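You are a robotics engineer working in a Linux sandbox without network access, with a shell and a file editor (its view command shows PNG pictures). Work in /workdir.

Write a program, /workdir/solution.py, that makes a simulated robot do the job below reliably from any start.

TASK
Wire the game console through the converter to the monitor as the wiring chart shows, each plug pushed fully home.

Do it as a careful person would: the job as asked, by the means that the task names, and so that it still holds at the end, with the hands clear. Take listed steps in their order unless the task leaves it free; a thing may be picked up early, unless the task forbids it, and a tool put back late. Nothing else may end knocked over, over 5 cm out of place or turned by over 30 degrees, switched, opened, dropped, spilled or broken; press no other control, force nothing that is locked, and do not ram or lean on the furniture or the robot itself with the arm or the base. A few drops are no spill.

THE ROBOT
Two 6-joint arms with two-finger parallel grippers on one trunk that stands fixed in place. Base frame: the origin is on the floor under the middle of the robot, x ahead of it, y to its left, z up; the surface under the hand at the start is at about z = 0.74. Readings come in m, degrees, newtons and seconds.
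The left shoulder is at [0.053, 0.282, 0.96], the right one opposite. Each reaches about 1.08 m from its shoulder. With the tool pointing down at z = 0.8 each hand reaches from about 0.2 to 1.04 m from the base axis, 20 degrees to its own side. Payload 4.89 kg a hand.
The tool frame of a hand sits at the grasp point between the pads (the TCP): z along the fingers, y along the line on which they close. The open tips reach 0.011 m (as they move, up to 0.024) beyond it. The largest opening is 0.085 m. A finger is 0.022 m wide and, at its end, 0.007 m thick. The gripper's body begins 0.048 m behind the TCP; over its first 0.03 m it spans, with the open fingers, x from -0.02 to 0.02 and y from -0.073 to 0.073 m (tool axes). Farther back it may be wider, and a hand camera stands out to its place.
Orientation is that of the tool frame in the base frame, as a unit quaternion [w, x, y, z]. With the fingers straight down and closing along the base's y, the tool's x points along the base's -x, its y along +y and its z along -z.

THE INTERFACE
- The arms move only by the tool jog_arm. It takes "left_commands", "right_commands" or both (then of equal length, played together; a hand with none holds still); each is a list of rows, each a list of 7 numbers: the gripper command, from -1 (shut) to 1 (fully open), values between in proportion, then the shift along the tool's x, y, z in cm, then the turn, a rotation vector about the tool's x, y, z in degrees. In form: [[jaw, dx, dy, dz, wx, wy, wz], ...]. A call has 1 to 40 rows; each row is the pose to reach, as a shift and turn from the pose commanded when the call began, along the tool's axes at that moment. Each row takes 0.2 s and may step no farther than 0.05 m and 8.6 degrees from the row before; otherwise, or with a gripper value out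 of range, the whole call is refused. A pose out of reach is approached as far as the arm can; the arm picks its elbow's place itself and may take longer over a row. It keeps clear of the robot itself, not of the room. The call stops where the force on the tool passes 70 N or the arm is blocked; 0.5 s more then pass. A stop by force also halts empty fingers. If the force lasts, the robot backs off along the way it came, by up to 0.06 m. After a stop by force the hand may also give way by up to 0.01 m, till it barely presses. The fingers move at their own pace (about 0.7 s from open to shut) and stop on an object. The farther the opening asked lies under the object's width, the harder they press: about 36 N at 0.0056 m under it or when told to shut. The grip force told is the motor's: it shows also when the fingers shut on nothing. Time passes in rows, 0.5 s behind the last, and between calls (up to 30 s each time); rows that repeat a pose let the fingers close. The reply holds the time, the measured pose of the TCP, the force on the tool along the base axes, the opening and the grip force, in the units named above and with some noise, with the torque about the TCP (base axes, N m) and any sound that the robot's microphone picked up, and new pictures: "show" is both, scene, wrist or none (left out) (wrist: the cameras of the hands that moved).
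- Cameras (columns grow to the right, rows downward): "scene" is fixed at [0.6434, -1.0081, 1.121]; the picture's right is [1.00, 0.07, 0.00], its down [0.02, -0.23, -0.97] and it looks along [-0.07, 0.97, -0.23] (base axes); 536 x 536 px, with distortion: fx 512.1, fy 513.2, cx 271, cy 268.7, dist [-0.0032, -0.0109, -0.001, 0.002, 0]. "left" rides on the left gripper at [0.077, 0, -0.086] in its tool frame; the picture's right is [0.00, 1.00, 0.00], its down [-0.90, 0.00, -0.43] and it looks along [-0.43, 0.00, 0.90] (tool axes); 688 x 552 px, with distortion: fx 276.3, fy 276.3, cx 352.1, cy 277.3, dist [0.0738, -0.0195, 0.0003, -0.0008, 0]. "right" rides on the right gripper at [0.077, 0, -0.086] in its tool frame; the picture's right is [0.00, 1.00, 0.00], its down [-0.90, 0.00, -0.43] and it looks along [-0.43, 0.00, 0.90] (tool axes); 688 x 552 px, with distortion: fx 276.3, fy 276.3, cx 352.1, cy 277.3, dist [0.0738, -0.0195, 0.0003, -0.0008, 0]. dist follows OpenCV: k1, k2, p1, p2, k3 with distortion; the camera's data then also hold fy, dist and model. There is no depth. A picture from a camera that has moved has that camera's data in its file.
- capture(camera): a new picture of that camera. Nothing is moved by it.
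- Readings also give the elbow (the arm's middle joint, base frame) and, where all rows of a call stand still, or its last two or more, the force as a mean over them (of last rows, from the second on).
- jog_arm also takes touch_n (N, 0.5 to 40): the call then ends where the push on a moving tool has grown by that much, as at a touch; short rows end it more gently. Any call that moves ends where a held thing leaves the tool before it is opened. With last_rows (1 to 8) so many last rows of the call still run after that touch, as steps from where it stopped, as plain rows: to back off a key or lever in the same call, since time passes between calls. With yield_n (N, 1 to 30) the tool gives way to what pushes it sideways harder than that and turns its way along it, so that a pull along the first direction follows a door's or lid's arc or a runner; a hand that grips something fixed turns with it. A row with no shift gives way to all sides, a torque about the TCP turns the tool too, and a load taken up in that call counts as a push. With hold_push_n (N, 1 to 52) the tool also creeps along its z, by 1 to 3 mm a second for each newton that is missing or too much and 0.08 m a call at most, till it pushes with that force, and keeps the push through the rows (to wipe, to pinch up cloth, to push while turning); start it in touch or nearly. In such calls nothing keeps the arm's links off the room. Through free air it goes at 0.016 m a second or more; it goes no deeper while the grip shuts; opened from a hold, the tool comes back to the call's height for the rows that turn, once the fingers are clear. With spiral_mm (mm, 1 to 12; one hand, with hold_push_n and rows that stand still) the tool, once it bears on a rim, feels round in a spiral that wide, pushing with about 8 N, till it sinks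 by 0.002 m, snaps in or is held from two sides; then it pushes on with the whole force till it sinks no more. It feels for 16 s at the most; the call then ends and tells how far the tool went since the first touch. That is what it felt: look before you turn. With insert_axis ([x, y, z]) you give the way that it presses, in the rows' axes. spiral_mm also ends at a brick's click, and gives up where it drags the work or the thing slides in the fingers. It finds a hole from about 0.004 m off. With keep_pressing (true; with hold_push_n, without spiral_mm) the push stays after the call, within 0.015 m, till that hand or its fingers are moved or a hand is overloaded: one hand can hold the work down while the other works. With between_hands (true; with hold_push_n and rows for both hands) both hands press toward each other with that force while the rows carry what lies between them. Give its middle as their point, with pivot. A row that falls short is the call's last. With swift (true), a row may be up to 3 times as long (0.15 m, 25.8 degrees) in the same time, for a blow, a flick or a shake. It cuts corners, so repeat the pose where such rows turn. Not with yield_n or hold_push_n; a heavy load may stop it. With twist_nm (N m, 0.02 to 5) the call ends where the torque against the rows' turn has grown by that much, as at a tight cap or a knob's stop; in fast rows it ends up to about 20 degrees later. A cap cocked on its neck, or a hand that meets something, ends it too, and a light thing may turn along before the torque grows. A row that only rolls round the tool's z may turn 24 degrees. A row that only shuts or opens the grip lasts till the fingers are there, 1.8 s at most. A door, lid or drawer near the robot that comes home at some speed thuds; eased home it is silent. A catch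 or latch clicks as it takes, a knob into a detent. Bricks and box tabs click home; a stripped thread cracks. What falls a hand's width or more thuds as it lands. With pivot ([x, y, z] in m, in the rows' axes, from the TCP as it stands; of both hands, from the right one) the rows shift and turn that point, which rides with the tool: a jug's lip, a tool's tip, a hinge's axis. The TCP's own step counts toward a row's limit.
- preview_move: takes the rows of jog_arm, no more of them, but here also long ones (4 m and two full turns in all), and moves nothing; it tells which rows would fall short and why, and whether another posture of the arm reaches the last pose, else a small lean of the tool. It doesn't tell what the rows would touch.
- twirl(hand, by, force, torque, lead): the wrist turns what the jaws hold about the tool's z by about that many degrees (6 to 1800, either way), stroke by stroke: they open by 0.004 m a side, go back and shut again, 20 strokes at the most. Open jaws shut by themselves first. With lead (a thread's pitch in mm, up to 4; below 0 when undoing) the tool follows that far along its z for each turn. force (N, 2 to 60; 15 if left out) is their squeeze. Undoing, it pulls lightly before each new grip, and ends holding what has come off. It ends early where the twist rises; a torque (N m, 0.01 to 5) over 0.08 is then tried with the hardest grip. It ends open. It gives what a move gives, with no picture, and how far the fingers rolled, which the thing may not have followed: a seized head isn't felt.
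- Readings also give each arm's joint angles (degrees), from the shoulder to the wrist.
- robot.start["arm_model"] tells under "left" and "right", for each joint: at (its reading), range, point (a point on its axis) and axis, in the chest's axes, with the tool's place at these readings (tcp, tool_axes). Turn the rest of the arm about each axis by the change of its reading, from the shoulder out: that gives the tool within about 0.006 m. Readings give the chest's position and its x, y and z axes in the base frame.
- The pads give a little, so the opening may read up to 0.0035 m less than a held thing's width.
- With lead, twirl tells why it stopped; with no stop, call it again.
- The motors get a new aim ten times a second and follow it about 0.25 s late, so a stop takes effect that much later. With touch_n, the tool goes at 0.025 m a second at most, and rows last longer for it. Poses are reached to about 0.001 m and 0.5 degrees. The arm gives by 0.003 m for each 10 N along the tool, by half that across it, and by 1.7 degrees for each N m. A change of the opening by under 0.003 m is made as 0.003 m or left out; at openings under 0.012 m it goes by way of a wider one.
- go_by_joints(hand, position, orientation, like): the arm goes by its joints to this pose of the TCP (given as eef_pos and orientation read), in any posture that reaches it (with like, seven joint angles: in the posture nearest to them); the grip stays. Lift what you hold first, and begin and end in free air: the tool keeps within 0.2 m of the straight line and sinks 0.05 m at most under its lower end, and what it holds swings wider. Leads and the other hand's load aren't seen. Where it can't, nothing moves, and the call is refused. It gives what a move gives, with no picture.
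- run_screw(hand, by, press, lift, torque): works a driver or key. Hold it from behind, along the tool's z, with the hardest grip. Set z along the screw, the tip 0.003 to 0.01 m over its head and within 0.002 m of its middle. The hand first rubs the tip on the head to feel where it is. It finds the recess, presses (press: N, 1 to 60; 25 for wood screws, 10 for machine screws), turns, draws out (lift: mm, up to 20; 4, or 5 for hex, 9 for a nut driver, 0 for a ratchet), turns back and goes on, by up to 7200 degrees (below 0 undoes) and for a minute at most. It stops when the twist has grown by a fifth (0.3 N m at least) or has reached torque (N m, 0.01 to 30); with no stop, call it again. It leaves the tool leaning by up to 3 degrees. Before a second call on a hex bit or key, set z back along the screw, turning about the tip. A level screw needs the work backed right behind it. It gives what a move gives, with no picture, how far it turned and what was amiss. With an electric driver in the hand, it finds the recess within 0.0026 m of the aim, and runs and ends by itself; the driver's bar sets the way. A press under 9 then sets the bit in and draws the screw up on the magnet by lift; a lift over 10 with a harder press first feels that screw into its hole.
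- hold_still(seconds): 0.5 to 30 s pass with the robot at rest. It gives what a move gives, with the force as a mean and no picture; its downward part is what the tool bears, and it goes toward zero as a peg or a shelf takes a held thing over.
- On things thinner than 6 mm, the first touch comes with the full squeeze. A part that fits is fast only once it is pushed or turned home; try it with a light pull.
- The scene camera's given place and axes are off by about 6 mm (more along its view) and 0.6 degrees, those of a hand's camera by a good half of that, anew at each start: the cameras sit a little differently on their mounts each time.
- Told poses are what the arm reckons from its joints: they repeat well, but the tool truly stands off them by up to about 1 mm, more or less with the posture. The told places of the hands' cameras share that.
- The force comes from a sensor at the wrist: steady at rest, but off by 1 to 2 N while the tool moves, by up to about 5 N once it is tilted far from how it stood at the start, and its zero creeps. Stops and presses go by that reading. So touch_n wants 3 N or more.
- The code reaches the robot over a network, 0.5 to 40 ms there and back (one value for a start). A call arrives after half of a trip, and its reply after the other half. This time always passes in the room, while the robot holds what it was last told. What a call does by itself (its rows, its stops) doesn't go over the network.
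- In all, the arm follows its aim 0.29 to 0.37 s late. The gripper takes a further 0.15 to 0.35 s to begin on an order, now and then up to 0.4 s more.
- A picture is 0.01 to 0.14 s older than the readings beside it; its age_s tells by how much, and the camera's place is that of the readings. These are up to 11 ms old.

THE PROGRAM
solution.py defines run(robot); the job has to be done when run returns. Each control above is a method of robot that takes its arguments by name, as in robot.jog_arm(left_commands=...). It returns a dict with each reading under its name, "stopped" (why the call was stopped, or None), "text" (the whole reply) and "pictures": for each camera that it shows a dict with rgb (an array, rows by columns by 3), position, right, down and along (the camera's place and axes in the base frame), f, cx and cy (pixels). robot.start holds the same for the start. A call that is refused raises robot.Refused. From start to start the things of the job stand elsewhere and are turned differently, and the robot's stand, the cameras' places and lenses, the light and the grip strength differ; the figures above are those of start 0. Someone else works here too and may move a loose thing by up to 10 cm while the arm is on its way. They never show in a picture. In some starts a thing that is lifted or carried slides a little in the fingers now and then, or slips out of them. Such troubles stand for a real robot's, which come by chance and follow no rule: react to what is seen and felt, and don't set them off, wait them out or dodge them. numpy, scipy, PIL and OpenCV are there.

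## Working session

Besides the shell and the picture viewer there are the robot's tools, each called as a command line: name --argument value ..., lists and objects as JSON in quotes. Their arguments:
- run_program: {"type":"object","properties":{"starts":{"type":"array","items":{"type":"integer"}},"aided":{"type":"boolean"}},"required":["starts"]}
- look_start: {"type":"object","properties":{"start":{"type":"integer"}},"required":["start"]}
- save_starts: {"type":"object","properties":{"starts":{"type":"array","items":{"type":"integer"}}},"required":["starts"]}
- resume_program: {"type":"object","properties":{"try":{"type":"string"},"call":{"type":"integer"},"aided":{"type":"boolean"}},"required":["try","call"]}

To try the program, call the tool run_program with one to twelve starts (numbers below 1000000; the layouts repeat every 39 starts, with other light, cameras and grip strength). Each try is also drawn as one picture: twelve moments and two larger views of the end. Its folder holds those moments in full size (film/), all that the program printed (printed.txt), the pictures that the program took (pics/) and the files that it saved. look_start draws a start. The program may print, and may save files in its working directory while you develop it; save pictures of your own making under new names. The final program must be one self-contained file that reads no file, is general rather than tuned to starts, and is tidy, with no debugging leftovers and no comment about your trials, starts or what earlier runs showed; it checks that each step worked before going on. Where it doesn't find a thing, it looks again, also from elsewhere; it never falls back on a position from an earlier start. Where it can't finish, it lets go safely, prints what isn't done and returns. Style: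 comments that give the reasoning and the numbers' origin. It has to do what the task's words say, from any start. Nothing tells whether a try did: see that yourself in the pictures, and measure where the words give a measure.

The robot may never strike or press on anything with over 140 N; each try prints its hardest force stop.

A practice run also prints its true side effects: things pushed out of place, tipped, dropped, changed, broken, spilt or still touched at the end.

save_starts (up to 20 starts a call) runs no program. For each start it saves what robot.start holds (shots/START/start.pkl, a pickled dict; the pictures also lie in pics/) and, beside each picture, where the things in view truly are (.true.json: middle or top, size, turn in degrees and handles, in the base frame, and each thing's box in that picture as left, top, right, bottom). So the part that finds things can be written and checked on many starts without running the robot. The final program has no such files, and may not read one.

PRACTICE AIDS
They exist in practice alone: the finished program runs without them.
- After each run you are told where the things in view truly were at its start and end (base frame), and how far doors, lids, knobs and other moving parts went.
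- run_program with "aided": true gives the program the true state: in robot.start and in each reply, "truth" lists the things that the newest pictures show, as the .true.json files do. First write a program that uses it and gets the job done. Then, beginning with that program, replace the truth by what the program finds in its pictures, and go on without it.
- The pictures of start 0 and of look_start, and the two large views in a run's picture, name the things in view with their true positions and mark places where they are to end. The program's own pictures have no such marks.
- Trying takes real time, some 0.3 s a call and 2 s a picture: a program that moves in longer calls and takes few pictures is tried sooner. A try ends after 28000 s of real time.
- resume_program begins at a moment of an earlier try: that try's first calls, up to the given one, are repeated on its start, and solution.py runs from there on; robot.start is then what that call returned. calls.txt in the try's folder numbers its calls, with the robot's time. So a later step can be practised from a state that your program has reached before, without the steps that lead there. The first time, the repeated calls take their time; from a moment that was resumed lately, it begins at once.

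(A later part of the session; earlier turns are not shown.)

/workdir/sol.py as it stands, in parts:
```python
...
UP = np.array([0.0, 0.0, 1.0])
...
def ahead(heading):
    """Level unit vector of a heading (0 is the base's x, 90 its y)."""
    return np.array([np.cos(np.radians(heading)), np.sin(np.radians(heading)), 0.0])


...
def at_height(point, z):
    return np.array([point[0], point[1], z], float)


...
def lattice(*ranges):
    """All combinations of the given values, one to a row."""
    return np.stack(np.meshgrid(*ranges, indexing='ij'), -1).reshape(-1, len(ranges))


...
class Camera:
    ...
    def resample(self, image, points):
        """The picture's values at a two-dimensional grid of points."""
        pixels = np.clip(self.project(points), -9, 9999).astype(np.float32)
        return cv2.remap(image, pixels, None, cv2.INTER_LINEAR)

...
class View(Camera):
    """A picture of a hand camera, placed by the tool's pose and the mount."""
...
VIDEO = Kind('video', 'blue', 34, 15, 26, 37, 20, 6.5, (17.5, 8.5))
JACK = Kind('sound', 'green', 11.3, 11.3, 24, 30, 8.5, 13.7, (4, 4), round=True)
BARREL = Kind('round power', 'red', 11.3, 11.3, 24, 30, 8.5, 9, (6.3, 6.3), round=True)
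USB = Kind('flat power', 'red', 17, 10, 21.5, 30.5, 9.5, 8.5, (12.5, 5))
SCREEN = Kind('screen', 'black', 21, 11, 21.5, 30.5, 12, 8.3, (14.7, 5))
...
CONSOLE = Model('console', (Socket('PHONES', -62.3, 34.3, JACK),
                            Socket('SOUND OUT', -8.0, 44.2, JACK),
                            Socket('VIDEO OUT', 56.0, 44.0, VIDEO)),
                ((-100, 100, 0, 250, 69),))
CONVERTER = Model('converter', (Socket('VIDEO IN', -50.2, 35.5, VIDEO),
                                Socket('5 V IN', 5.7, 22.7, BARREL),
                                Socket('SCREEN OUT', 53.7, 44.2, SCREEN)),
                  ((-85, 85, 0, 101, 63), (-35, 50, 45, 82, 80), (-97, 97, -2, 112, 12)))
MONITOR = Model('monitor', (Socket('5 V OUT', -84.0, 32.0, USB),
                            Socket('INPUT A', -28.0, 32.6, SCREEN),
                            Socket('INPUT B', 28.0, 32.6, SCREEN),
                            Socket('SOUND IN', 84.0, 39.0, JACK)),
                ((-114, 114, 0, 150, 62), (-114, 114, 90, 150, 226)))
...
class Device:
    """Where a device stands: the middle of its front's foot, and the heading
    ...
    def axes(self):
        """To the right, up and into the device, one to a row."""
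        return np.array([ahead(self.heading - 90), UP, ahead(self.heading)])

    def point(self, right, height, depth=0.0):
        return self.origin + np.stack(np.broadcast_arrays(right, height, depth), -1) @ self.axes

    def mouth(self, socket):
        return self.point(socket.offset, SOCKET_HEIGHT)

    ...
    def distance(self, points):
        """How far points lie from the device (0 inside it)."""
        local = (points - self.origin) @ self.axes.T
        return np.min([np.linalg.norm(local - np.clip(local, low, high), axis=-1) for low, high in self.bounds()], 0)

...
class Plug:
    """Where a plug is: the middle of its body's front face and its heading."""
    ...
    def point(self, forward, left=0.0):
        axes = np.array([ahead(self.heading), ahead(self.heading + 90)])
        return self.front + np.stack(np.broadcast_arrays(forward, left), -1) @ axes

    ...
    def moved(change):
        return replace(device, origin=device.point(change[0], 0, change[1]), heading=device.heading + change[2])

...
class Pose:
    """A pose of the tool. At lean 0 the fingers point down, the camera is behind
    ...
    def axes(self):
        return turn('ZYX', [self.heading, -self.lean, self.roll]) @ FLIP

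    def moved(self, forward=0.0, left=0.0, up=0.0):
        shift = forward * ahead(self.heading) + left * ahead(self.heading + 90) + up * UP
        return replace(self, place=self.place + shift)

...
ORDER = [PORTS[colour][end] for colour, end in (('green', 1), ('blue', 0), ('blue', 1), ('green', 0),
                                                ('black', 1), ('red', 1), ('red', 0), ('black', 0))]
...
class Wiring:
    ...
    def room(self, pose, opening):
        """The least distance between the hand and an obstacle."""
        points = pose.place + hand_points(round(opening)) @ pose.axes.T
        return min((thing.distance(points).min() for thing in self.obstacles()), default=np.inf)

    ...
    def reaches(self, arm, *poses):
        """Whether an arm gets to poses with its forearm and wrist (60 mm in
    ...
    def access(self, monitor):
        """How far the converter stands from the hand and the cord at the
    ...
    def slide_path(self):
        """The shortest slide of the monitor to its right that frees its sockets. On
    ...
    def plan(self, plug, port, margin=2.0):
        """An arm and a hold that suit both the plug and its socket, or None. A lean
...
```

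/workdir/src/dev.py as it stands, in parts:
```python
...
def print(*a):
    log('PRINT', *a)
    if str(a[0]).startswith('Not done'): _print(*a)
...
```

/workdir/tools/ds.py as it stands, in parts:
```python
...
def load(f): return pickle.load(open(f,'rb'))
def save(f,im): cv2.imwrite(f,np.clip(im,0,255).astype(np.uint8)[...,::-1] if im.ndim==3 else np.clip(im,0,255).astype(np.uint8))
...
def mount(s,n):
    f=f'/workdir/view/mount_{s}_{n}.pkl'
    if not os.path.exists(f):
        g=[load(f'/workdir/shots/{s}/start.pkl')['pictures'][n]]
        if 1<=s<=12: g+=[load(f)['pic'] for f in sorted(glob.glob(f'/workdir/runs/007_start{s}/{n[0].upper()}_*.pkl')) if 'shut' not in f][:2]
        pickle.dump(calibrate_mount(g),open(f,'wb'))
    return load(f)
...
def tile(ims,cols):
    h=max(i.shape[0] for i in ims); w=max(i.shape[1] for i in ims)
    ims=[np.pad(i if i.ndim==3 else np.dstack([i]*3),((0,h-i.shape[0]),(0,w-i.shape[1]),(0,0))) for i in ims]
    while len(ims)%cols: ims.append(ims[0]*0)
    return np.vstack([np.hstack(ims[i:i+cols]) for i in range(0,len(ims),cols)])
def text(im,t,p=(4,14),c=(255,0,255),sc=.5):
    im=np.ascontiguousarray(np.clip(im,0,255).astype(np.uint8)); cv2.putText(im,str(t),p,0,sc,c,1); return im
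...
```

View /workdir/view/a.png

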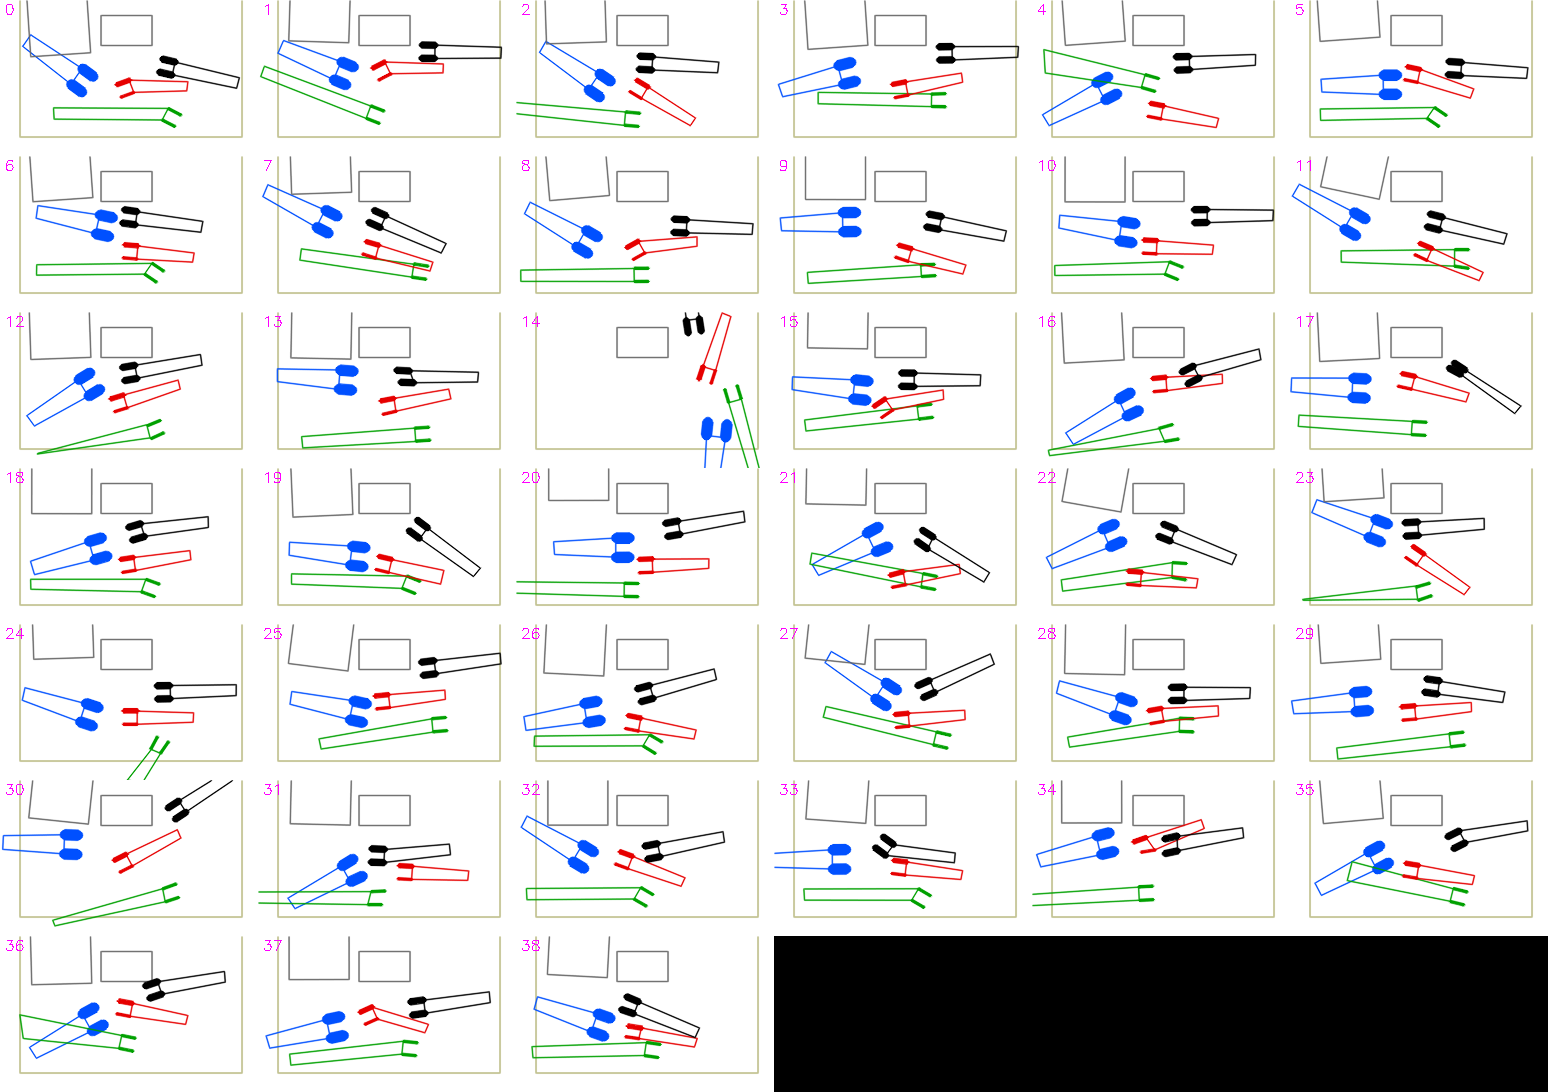

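```bash
cd /workdir && cat > tools/lay.py <<'E'
from ds import *
TR=load('view/TR.pkl'); DEV=load('view/DEV.pkl')
class R: start=None
def world(s):
    R.start=load(f'shots/{s}/start.pkl'); W=Wiring(R)
    o,h=DEV[s][:2]
    if s==14: o,h=np.array([711,24.3,740]),0
    W.devices={CONVERTER:Device(CONVERTER,at_height(o,740),h)}
    plugs=[]
    for t in TR[s]:
        n=t['name']; c=1000*np.array(t['centre']); hd=t['yaw']+90
        if n=='game console': W.devices[CONSOLE]=Device(CONSOLE,at_height(c-125*ahead(hd),740),hd)
        if n=='rig monitor': W.devices[MONITOR]=Device(MONITOR,at_height(c-75*ahead(hd),740),hd)
        if n.endswith('plug'):
            k={'video':VIDEO,'sound':JACK,'screen':SCREEN}.get(n.split()[0]) or (USB if t['size'][0]>.015 else BARREL)
            plugs.append(Plug(k,at_height(c+k.length/2*ahead(hd),740+k.height/2),hd)); plugs[-1].t=t
    if MONITOR in W.devices and W.access(W.devices[MONITOR])<3: W.devices[MONITOR]=W.slide_path()[-1]
    return W,plugs
E
cat > tools/t24.py <<'E'
from lay import *
for s in range(39):
    W,P=world(s); out=[]
    if MONITOR not in W.devices: out.append('nomon')
    for p in P:
        port=next(q for q in ORDER if q.socket.kind is p.kind and q.model in W.devices) if any(q.socket.kind is p.kind and q.model in W.devices for q in ORDER) else None
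        if port is None or W.plan(p,port): continue
        d=min(x.distance(p.point(np.array([0,-15,-30.]))).min() for x in W.devices.values())
        res=[]
        for back,w in ((-11,p.kind.mouth[0]),(15,p.kind.width),(p.kind.length+11,6),(70,4),(100,4),(130,4)):
            best=None
            for roll,lean,rev in sorted(lattice([0,8,-8,15,-15],[0,15,-15,30,-30],[0,180,30,-30,150,210]).tolist(),key=lambda q:abs(q[0])*3+abs(q[1])+abs(np.sin(np.radians(q[2])))*40):
                pose=Pose(UP,p.heading+rev,lean,roll); tips=lattice([-11,11],[-w/2-11,w/2+11],[24])@pose.axes.T
                pose=replace(pose,place=at_height(p.point(-back)-24*pose.axes[:,2],741-tips[:,2].min()))
                if W.room(pose,w+8)>2 and any(W.reaches(a,pose,pose.moved(up=50)) for a in W.arms): best=(roll,lean,rev); break
            res.append('-' if best is None else '%d/%d/%d'%best)
        out.append(f'\n   {p.kind.name} d{d:.0f} '+' '.join(res))
    if out: print(s,*out)
E
time python tools/t24.py; python - <<'E'
import pickle
TR=pickle.load(open('/workdir/view/TR.pkl','rb'))
print([t for t in TR[0] if t['name']=='screen lead plug'][0])
E
```

```text
{'name': 'screen lead plug', 'centre': [0.724, -0.135, 0.745], 'size': [0.021, 0.011, 0.047], 'yaw': 32.0, 'tilt': 90, 'foot_top_z': [0.74, 0.751], 'box': [105, 271, 131, 289]}Traceback (most recent call last):
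  File "/workdir/tools/t24.py", line 3, in <module>
    W,P=world(s); out=[]
        ~~~~~^^^
  File "/workdir/tools/lay.py", line 11, in world
    n=t['name']; c=1000*np.array(t['centre']); hd=t['yaw']+90
                                                  ~^^^^^^^
KeyError: 'yaw'

real	0m0.797s
user	0m0.813s
sys	0m0.107s
```

```bash
cd /workdir && sed -i "s/hd=t\['yaw'\]+90/hd=t.get('yaw',0)+90/" tools/lay.py && time python tools/t24.py
```

```text
0 nomon
1 nomon
2 nomon 
   screen d34 -15/0/0 -15/0/0 -8/0/0 -8/0/0 0/15/0 0/0/0
3 nomon
4 nomon
5 nomon
6 nomon 
   video d45 0/0/0 8/0/0 0/0/0 0/0/0 0/-15/0 0/15/150 
   screen d27 8/-30/150 -15/0/0 0/15/-30 -8/0/0 0/0/0 0/0/0
7 nomon 
   screen d30 0/15/-30 0/15/-30 0/0/0 0/0/0 0/0/0 0/0/0
9 nomon 
   video d43 8/0/0 15/0/0 8/0/0 8/0/0 8/0/0 8/0/0
10 nomon
11 nomon
12 nomon 
   screen d25 -15/0/0 -15/0/0 0/30/210 8/30/210 - 0/0/0
13 
   video d38 8/0/0 0/15/150 8/0/0 8/0/0 15/0/0 15/0/0 
   screen d41 -8/0/0 -8/0/0 0/0/0 0/0/0 0/0/0 0/0/0
14 
   flat power d31 -15/0/0 -15/0/0 -8/0/0 -8/0/0 0/0/0 0/0/0
15 nomon
16 nomon
17 nomon
18 nomon 
   screen d34 0/-15/0 0/15/210 0/15/210 0/30/-30 0/0/-30 0/0/0
19 nomon
20 nomon 
   screen d27 -15/0/0 0/15/-30 0/0/0 0/0/0 0/0/0 0/0/0
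21 nomon
23 nomon 
   screen d27 0/30/210 -15/0/0 -15/0/0 -15/-15/0 0/30/-30 0/0/-30
25 nomon
27 nomon 
   screen d37 0/0/0 0/0/30 0/0/-30 0/0/0 0/0/0 0/0/0
28 nomon
29 nomon 
   screen d31 0/30/-30 -15/0/0 0/15/0 0/0/0 0/0/0 0/0/0
30 
   video d41 15/0/0 15/0/0 8/0/0 8/0/0 0/0/0 0/0/0 
   sound d250 0/-15/0 0/15/0 0/15/0 0/15/0 0/0/0 0/0/0 
   sound d205 0/-15/0 0/15/0 0/15/0 0/15/0 0/0/0 0/0/0
31 nomon
32 nomon
34 
   video d34 0/30/30 0/30/30 0/15/0 0/0/0 0/0/0 0/0/0 
   sound d245 0/0/0 0/0/0 0/0/0 0/0/0 0/0/0 0/0/0 
   flat power d40 0/0/0 0/-15/0 -8/0/0 0/15/210 8/30/210 - 
   screen d35 0/-15/0 0/15/210 0/15/210 0/0/-30 0/0/0 0/0/0
35 nomon
36 nomon 
   screen d1 - - 0/30/-30 0/0/0 0/0/0 0/0/0
37 
   sound d224 0/15/0 0/0/0 0/0/0 0/0/0 0/0/0 0/0/0 
   sound d181 0/15/0 0/15/0 0/0/0 0/0/0 0/0/0 0/0/0
38 nomon
real	0m4.117s
user	0m3.921s
sys	0m0.198s
```

```bash
cd /workdir && cat > tools/t25.py <<'E'
from lay import *
ims=[]
for s in (4,7,9,11,15,16,19,21,22,28,31,34,35,36,38):
    W,P=world(s); st=R.start; c=W.devices[CONVERTER]
    right,depth=np.meshgrid(np.arange(-260,300,1.5),np.arange(20,-290,-1.5)); G=c.point(right,4,depth); out=np.zeros(G.shape,np.float32); best=np.full(G.shape[:2],1e9)
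    for a in W.arms:
        v=View(st['pictures'][a.side],a.pose.place,a.pose.axes,mount(s,a.side),85.)
        d=np.linalg.norm(G-v.place,axis=-1)+1e5*(v.resample(v.clear.astype(np.float32),G)<.9); m=d<best; best[m]=d[m]; out[m]=v.resample(v.rgb,G)[m]
    ims.append(text(out,s))
save('view/a.png',tile(ims,4))
E
python tools/t25.py
```

```text
(no output)
```

View /workdir/view/a.png

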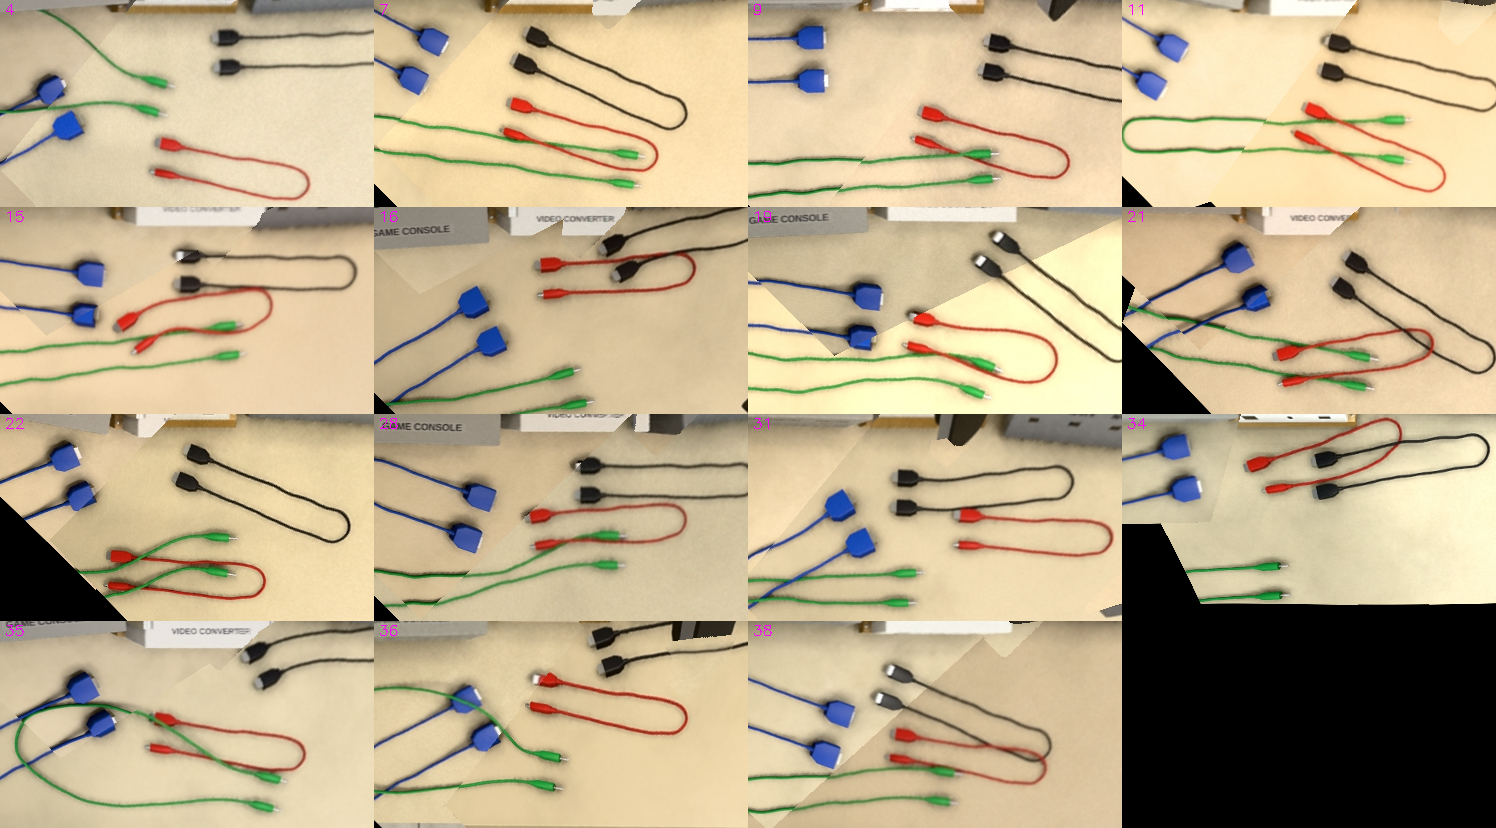

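```bash
cd /workdir && cat src/x3.py; cut -c1-190 runs/019_start14/log.txt | grep -v "'show'" | head -50
```

```text
def _truth(arm, plug):
    T = [t for t in arm.reply.get('truth') or [] if 'plug' in t['name']]
    if T:
        t = min(T, key=lambda t: np.linalg.norm(1000 * np.array(t['centre'][:2]) - plug[:2])); log('truth', t['centre'], t['yaw'], t.get('tilt'), t['foot_top_z'])
def _trial(J, port, force, high=2.5):
    arm = J.arm; kind = port.socket.kind
    v = arm.look(); J.note_plugs(v); plug = J.plug_for(port); _truth(arm, plug.front)
    hold = Hold.planned(kind, 0); flat = arm.unwrapped(hold.pose(plug)); grasp = flat.moved(up=high)
    arm.move(grasp.moved(up=45), grasp.moved(up=16), step=25, opening=kind.width + SLACK); arm.move(grasp, step=4, touch_n=7)
    arm.grip(0); arm.look(); _truth(arm, plug.front); x = ((plug.front - arm.pose.place) @ arm.pose.axes)[0]
    for k in range(14):
        arm.move(arm.aim.moved(up=-2.0), step=1); arm.look(); _truth(arm, plug.front)
        if arm.force[2] > force: break
    arm.look(); _truth(arm, plug.front)
    z = arm.pose.place[2]
    hold = replace(hold, front=(plug.front - arm.pose.place) @ arm.pose.axes * [0, 0, 1] + [x, 0, 0]); log('hold', _f(hold))
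    arm.move(flat.moved(up=20)); arm.look(); _truth(arm, plug.front)
    return plug, hold
def _run(robot):
    import os
    lay, run, view, port = (14, '014_start14', 36, PORTS['red'][0]) if robot.start['t'] > 460 else (20, '014_start20', 24, PORTS['black'][0])
    J = resumed(robot, lay, run, view)
    plug, hold = _trial(J, port, 22)
    a = J.aim_at
    def b(*x):
        r = a(*x); _truth(J.arm, J.arm.pose.place); return r
    J.aim_at = b
    J.insert(hold, port)
[1 t533] VIEW 0 _run
[1 t533] note_plugs  -> (<round power [631.8, 31.5] h78 s0.91>)
[1 t533] truth [0.628, 0.018, 0.746] -12.0 90 [0.74, 0.752]
[2 t536]   jog r 5  P[627.6, 11.2, 784.4] h77.7 l15.2 F [1.0, -0.6, 0.9] w 21.3   
[3 t537]   jog r 6 {'touch_n': 7.0} P[627.0, 10.9, 768.1] h78.2 l15.2 F [0.0, -0.6, 1.1] w 21.3   
[4 t539]   jog r 1  P[627.0, 10.9, 768.1] h78.2 l15.2 F [-0.3, -0.6, 1.0] w 11.7   
[5 t540]   jog r 4  P[629.2, 16.9, 779.2] h77.9 l-0.2 F [0.4, -0.7, 0.5] w 11.7   
[6 t541] VIEW 1 T
[6 t541] truth [0.629, 0.018, 0.756] -10.0 75 [0.744, 0.769]
[7 t543]   jog r 8 {'touch_n': 4.0} P[629.0, 17.1, 772.2] h77.9 l-0.1 F [0.1, -0.9, 2.4] w 11.7 the force on the tool changed by as much as was asked; the commanded p  
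[8 t544] VIEW 2 T
[8 t544] truth [0.629, 0.018, 0.749] -10.0 75 [0.737, 0.762]
[9 t546]   jog r 4  P[629.2, 17.1, 772.0] h77.9 l-0.0 F [-1.0, -0.4, 7.6] w 11.7   
[10 t547] VIEW 3 T
[10 t547] truth [0.629, 0.018, 0.749] -9.0 75 [0.737, 0.761]
[11 t548]   jog r 4  P[629.2, 16.8, 770.7] h77.9 l-0.0 F [-2.5, 0.4, 10.5] w 11.7   
[12 t550] VIEW 4 T
[12 t550] truth [0.63, 0.018, 0.748] -9.0 80 [0.737, 0.759]
[13 t551]   jog r 4  P[629.5, 17.0, 770.2] h77.9 l0.3 F [-1.1, -0.1, 15.5] w 11.7   
[14 t552] VIEW 5 T
[14 t552] truth [0.63, 0.018, 0.748] -9.0 81 [0.737, 0.758]
[15 t553]   jog r 2  P[628.6, 16.6, 779.2] h77.9 l-0.1 F [-0.1, -0.7, 0.5] w 11.7   
[16 t554] VIEW 6 T
[16 t554] truth [0.629, 0.018, 0.757] -9.0 81 [0.746, 0.768]
[17 t557]   jog r 8 {'touch_n': 4.0} P[628.7, 16.8, 770.3] h77.9 l0.3 F [0.3, -1.1, 1.4] w 11.7 the force on the tool changed by as much as was asked; the commanded p  
[18 t558]   jog r 1  P[628.7, 16.8, 770.3] h77.9 l0.3 F [0.2, -0.8, 0.9] w 21.3   
[19 t559]   jog r 3  P[636.1, 51.7, 830.4] h78.4 l-0.2 F [0.0, -1.0, 0.9] w 21.3   
[20 t560] VIEW 7 _run
[20 t560] note_plugs  -> (<round power [632.2, 32.2] h80 s0.92>)
[20 t560] truth [0.629, 0.018, 0.746] -10.0 90 [0.74, 0.752]
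[21 t563]   jog r 5  P[630.6, 23.0, 783.7] h79.9 l-15.2 F [-0.2, -1.3, 1.3] w 21.3   
[22 t564]   jog r 5 {'touch_n': 7.0} P[630.4, 23.3, 767.8] h79.9 l-15.2 F [-0.2, -0.5, 1.2] w 21.3   
[23 t566]   jog r 1  P[630.4, 23.3, 767.7] h79.9 l-15.2 F [-0.1, -0.7, 1.2] w 12.0   
[24 t567]   jog r 4  P[629.8, 17.8, 779.2] h80.0 l0.2 F [0.6, -0.4, 1.2] w 12.0   
[25 t568] VIEW 8 T
[25 t568] truth [0.63, 0.018, 0.757] -11.0 105 [0.744, 0.769]
[26 t570]   jog r 8 {'touch_n': 4.0} P[629.3, 17.9, 770.4] h80.0 l-0.0 F [0.8, -0.7, 2.3] w 11.7 the force on the tool changed by as much as was asked; the commanded p  
[27 t572] VIEW 9 T
[27 t572] truth [0.629, 0.018, 0.749] -11.0 103 [0.737, 0.76]
[28 t573]   jog r 4  P[629.7, 17.8, 769.9] h80.0 l-0.0 F [1.3, 0.7, 5.5] w 11.7   
[29 t574] VIEW 10 T
[29 t574] truth [0.63, 0.018, 0.748] -11.0 103 [0.736, 0.76]
[30 t576]   jog r 4  P[629.8, 17.9, 769.2] h80.0 l0.1 F [1.8, -0.8, 10.2] w 11.7   
[31 t577] VIEW 11 T
[31 t577] truth [0.63, 0.018, 0.747] -11.0 101 [0.737, 0.758]
[32 t578]   jog r 4  P[629.8, 18.0, 768.0] h80.0 l0.1 F [1.3, 0.0, 13.3] w 11.7   
[33 t580] VIEW 12 T
[33 t580] truth [0.63, 0.018, 0.747] -10.0 97 [0.737, 0.756]
[34 t581]   jog r 2  P[629.5, 16.7, 779.7] h80.0 l0.1 F [-0.1, -0.6, 0.3] w 11.7   
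[35 t582] VIEW 13 T
```

```bash
cd /workdir && cut -c1-170 runs/020_start24/log.txt | grep -v "'show'" | grep -E "jog|MODE|aim_at" | sed -E "s/ +/ /g" | head -44; for r in 3 29 14; do grep -B2 "press_home" runs/014_start$r/log.txt | grep jog | sed -E "s/ +/ /g; s/.*P\[/[/" | cut -c1-100 | head -8; done
```

```text
[1 t70] jog r 3 {'touch_n': 7.0} P[841.7, -197.3, 838.6] h14.6 l12.0 F [-1.3, -0.1, -0.5] w 11.7 
[2 t71] VIEW 0 aim_at
[2 t71] aim_at -> P[876.7, -187.5, 794.0] h14.8 l0.0
[2 t71] MODE slow
[3 t73] jog r 4 P[857.8, -192.5, 793.4] h15.1 l0.1 F [-0.6, 0.8, -0.4] w 11.7 
[4 t76] jog r 10 P[869.6, -189.7, 794.4] h15.1 l-0.4 F [-15.2, -1.6, 2.9] w 11.7 
[5 t77] jog r 3 P[871.7, -189.9, 794.2] h14.9 l-0.7 F [-17.4, -1.4, 2.8] w 11.7 
[6 t78] jog r 3 P[873.0, -189.8, 794.1] h14.9 l-0.6 F [-17.4, -1.8, 2.6] w 11.7 
[7 t79] jog r 3 P[876.0, -189.7, 793.6] h14.8 l-0.6 F [-16.3, -4.7, 1.7] w 11.7 
[8 t80] jog r 3 P[877.1, -189.8, 793.4] h14.8 l-0.7 F [-17.7, -4.1, 3.2] w 11.7 
[9 t82] jog r 3 P[879.6, -189.6, 793.3] h14.8 l-0.6 F [-17.3, -5.5, 2.2] w 11.7 
[10 t83] jog r 3 P[881.4, -189.1, 793.1] h14.8 l-0.8 F [-17.5, -5.8, 1.4] w 11.7 
[11 t86] jog r 10 P[852.2, -194.3, 794.2] h14.9 l0.1 F [-0.1, 0.5, -0.8] w 11.7 
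[12 t88] jog r 2 {'touch_n': 7.0} P[851.7, -194.2, 824.6] h14.9 l0.1 F [-0.2, 0.1, -1.0] w 11.7 
[13 t90] jog r 5 {'touch_n': 7.0} P[842.1, -196.9, 839.4] h15.0 l11.7 F [0.5, 0.8, -0.1] w 11.7 
[14 t91] VIEW 1 aim_at
[14 t91] aim_at -> P[883.4, -188.5, 794.0] h16.4 l0.0
[14 t91] MODE fast
[15 t93] jog r 5 P[864.5, -193.8, 794.4] h16.1 l0.2 F [0.2, 0.9, -0.5] w 11.7 
[16 t95] jog r 10 P[878.4, -189.6, 792.9] h16.1 l-0.2 F [-7.4, 0.6, -1.6] w 11.7 
[17 t96] jog r 2 P[888.5, -188.4, 792.6] h16.1 l-0.5 F [-14.5, -3.7, 0.2] w 11.7 {'heard': 'snap'} 
[18 t99] jog r 10 P[859.0, -195.3, 794.1] h16.1 l0.2 F [0.5, 0.3, -1.0] w 11.7 {'heard': 'pop'} 
[19 t101] jog r 2 {'touch_n': 7.0} P[858.4, -195.6, 825.0] h16.1 l0.2 F [-0.1, 0.6, -0.6] w 11.7 
[20 t103] jog r 5 {'touch_n': 7.0} P[849.1, -198.3, 839.0] h16.5 l12.0 F [0.2, 0.7, -0.4] w 11.7 
[21 t104] VIEW 2 aim_at
[21 t104] aim_at -> P[886.3, -187.9, 794.0] h17.0 l0.0
[21 t104] MODE down
[22 t106] jog r 4 P[867.7, -193.9, 793.5] h17.1 l-0.1 F [-0.5, 0.1, 0.0] w 11.7 
[23 t108] jog r 10 P[881.2, -189.7, 792.9] h16.9 l-0.5 F [-7.9, -1.6, -0.4] w 11.7 
[24 t110] jog r 5 P[881.5, -189.6, 792.7] h16.9 l-0.1 F [-10.3, -1.3, 7.0] w 11.7 
[25 t113] jog r 9 P[890.7, -188.0, 792.0] h17.0 l-0.8 F [-18.7, -2.0, 5.1] w 11.7 {'heard': 'snap'} 
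[26 t115] jog r 10 P[861.3, -194.9, 793.8] h17.0 l-0.0 F [-0.7, -0.4, -0.6] w 11.7 {'heard': 'pop'} 
[27 t117] jog r 2 {'touch_n': 7.0} P[861.1, -195.0, 824.6] h17.0 l-0.1 F [-0.6, 0.6, -1.2] w 11.7 
[28 t119] jog r 5 {'touch_n': 7.0} P[852.2, -198.2, 838.9] h17.0 l11.8 F [0.0, 0.4, -0.8] w 11.7 
[29 t120] VIEW 3 aim_at
[29 t120] aim_at -> P[887.9, -188.2, 794.0] h17.3 l0.0
[29 t120] MODE slow
[30 t122] jog r 4 P[869.2, -193.7, 793.8] h17.6 l-0.2 F [-0.4, 0.8, -0.1] w 11.7 
[31 t125] jog r 10 P[883.0, -189.7, 791.8] h17.1 l-0.5 F [-6.2, 0.5, -2.7] w 11.7 
[32 t126] jog r 3 P[884.2, -189.4, 792.0] h17.1 l-0.7 F [-9.8, 0.3, -2.1] w 11.7 
[33 t127] jog r 3 P[885.5, -189.1, 791.9] h17.1 l-0.8 F [-12.2, 0.2, -1.5] w 11.7 
[34 t129] jog r 3 P[887.1, -189.2, 792.0] h17.1 l-0.8 F [-13.7, 0.4, -1.2] w 11.7 
[35 t130] jog r 3 P[889.3, -189.5, 792.2] h17.0 l-0.9 F [-13.9, -2.7, -0.5] w 11.7 
[36 t131] jog r 3 P[891.2, -188.8, 792.0] h17.1 l-1.0 F [-13.3, -3.0, -1.0] w 11.7 
[911.7, -124.6, 795.5] h42.3 l10.2 F [-0.4, -0.3, -0.5] w 11.5 
[929.5, -110.0, 795.3] h42.2 l9.0 F [-17.4, 1.7, -0.6] w 11.5 {'heard': 'snap'} 
[882.3, -77.5, 793.5] h43.1 l-0.1 F [-0.5, -1.1, -0.5] w 21.2 
[894.7, -66.1, 793.3] h43.0 l-1.2 F [-22.9, 2.5, 3.2] w 20.9 {'heard': 'snap'} 
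[713.3, 35.3, 794.2] h45.1 l-0.1 F [0.1, 0.4, -0.6] w 21.2 
[725.4, 47.1, 794.3] h45.0 l-0.9 F [-19.3, -0.6, 4.5] w 21.2 {'heard': 'snap'} 
[805.4, 5.0, 794.2] h43.1 l-0.0 F [-0.6, -0.4, -1.2] w 17.3 
[818.3, 16.4, 794.4] h43.1 l-0.9 F [-19.1, 0.5, 1.5] w 17.3 {'heard': 'snap'} 
[947.3, -170.9, 796.3] h43.1 l10.0 F [-0.3, -0.2, 0.0] w 12.0 
[965.0, -156.9, 795.7] h42.9 l9.0 F [-16.6, 0.0, 0.1] w 12.0 {'heard': 'snap'} 
[915.9, -127.3, 800.7] h43.9 l10.2 F [0.1, -0.3, -0.2] w 20.7 
[927.4, -116.7, 800.4] h43.6 l8.8 F [-1.7, 0.9, 0.9] w 20.7 the force on the tool changed by as much
[841.3, -43.7, 794.9] h43.8 l-0.2 F [0.4, -0.4, -0.6] w 17.3 
[852.4, -32.7, 794.6] h43.7 l-1.1 F [1.8, 0.9, -0.8] w 16.7 the force on the tool changed by as much
[752.0, 69.8, 794.1] h45.0 l0.1 F [0.6, -0.4, 0.0] w 12.0 
[763.1, 80.6, 794.0] h45.0 l-1.0 F [-2.1, -0.5, 0.0] w 12.0 the force on the tool changed by as much
[734.7, -265.8, 794.3] h-13.6 l-0.0 F [0.2, 0.4, 0.6] w 11.7 
[756.1, -271.8, 793.6] h-13.6 l-0.9 F [-0.9, 0.5, 1.0] w 11.7 the force on the tool changed by as mu
[753.7, -213.8, 795.6] h-13.1 l0.1 F [0.3, -0.1, 0.7] w 21.3 
[769.4, -217.3, 796.1] h-13.1 l-0.9 F [-18.4, -1.2, 5.0] w 21.3 {'heard': 'snap'} 
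[662.2, 249.2, 795.5] h-3.5 l10.2 F [0.5, 0.3, 1.2] w 11.7 
[682.1, 248.7, 795.0] h-3.5 l9.1 F [-21.1, -4.5, 1.8] w 11.7 {'heard': 'snap'} 
[669.5, 185.3, 790.6] h-3.2 l-0.1 F [0.5, 0.1, 0.9] w 34.1 
[682.6, 184.6, 790.3] h-3.1 l-0.7 F [-2.2, -0.5, 0.8] w 34.1 the force on the tool changed by as muc
```

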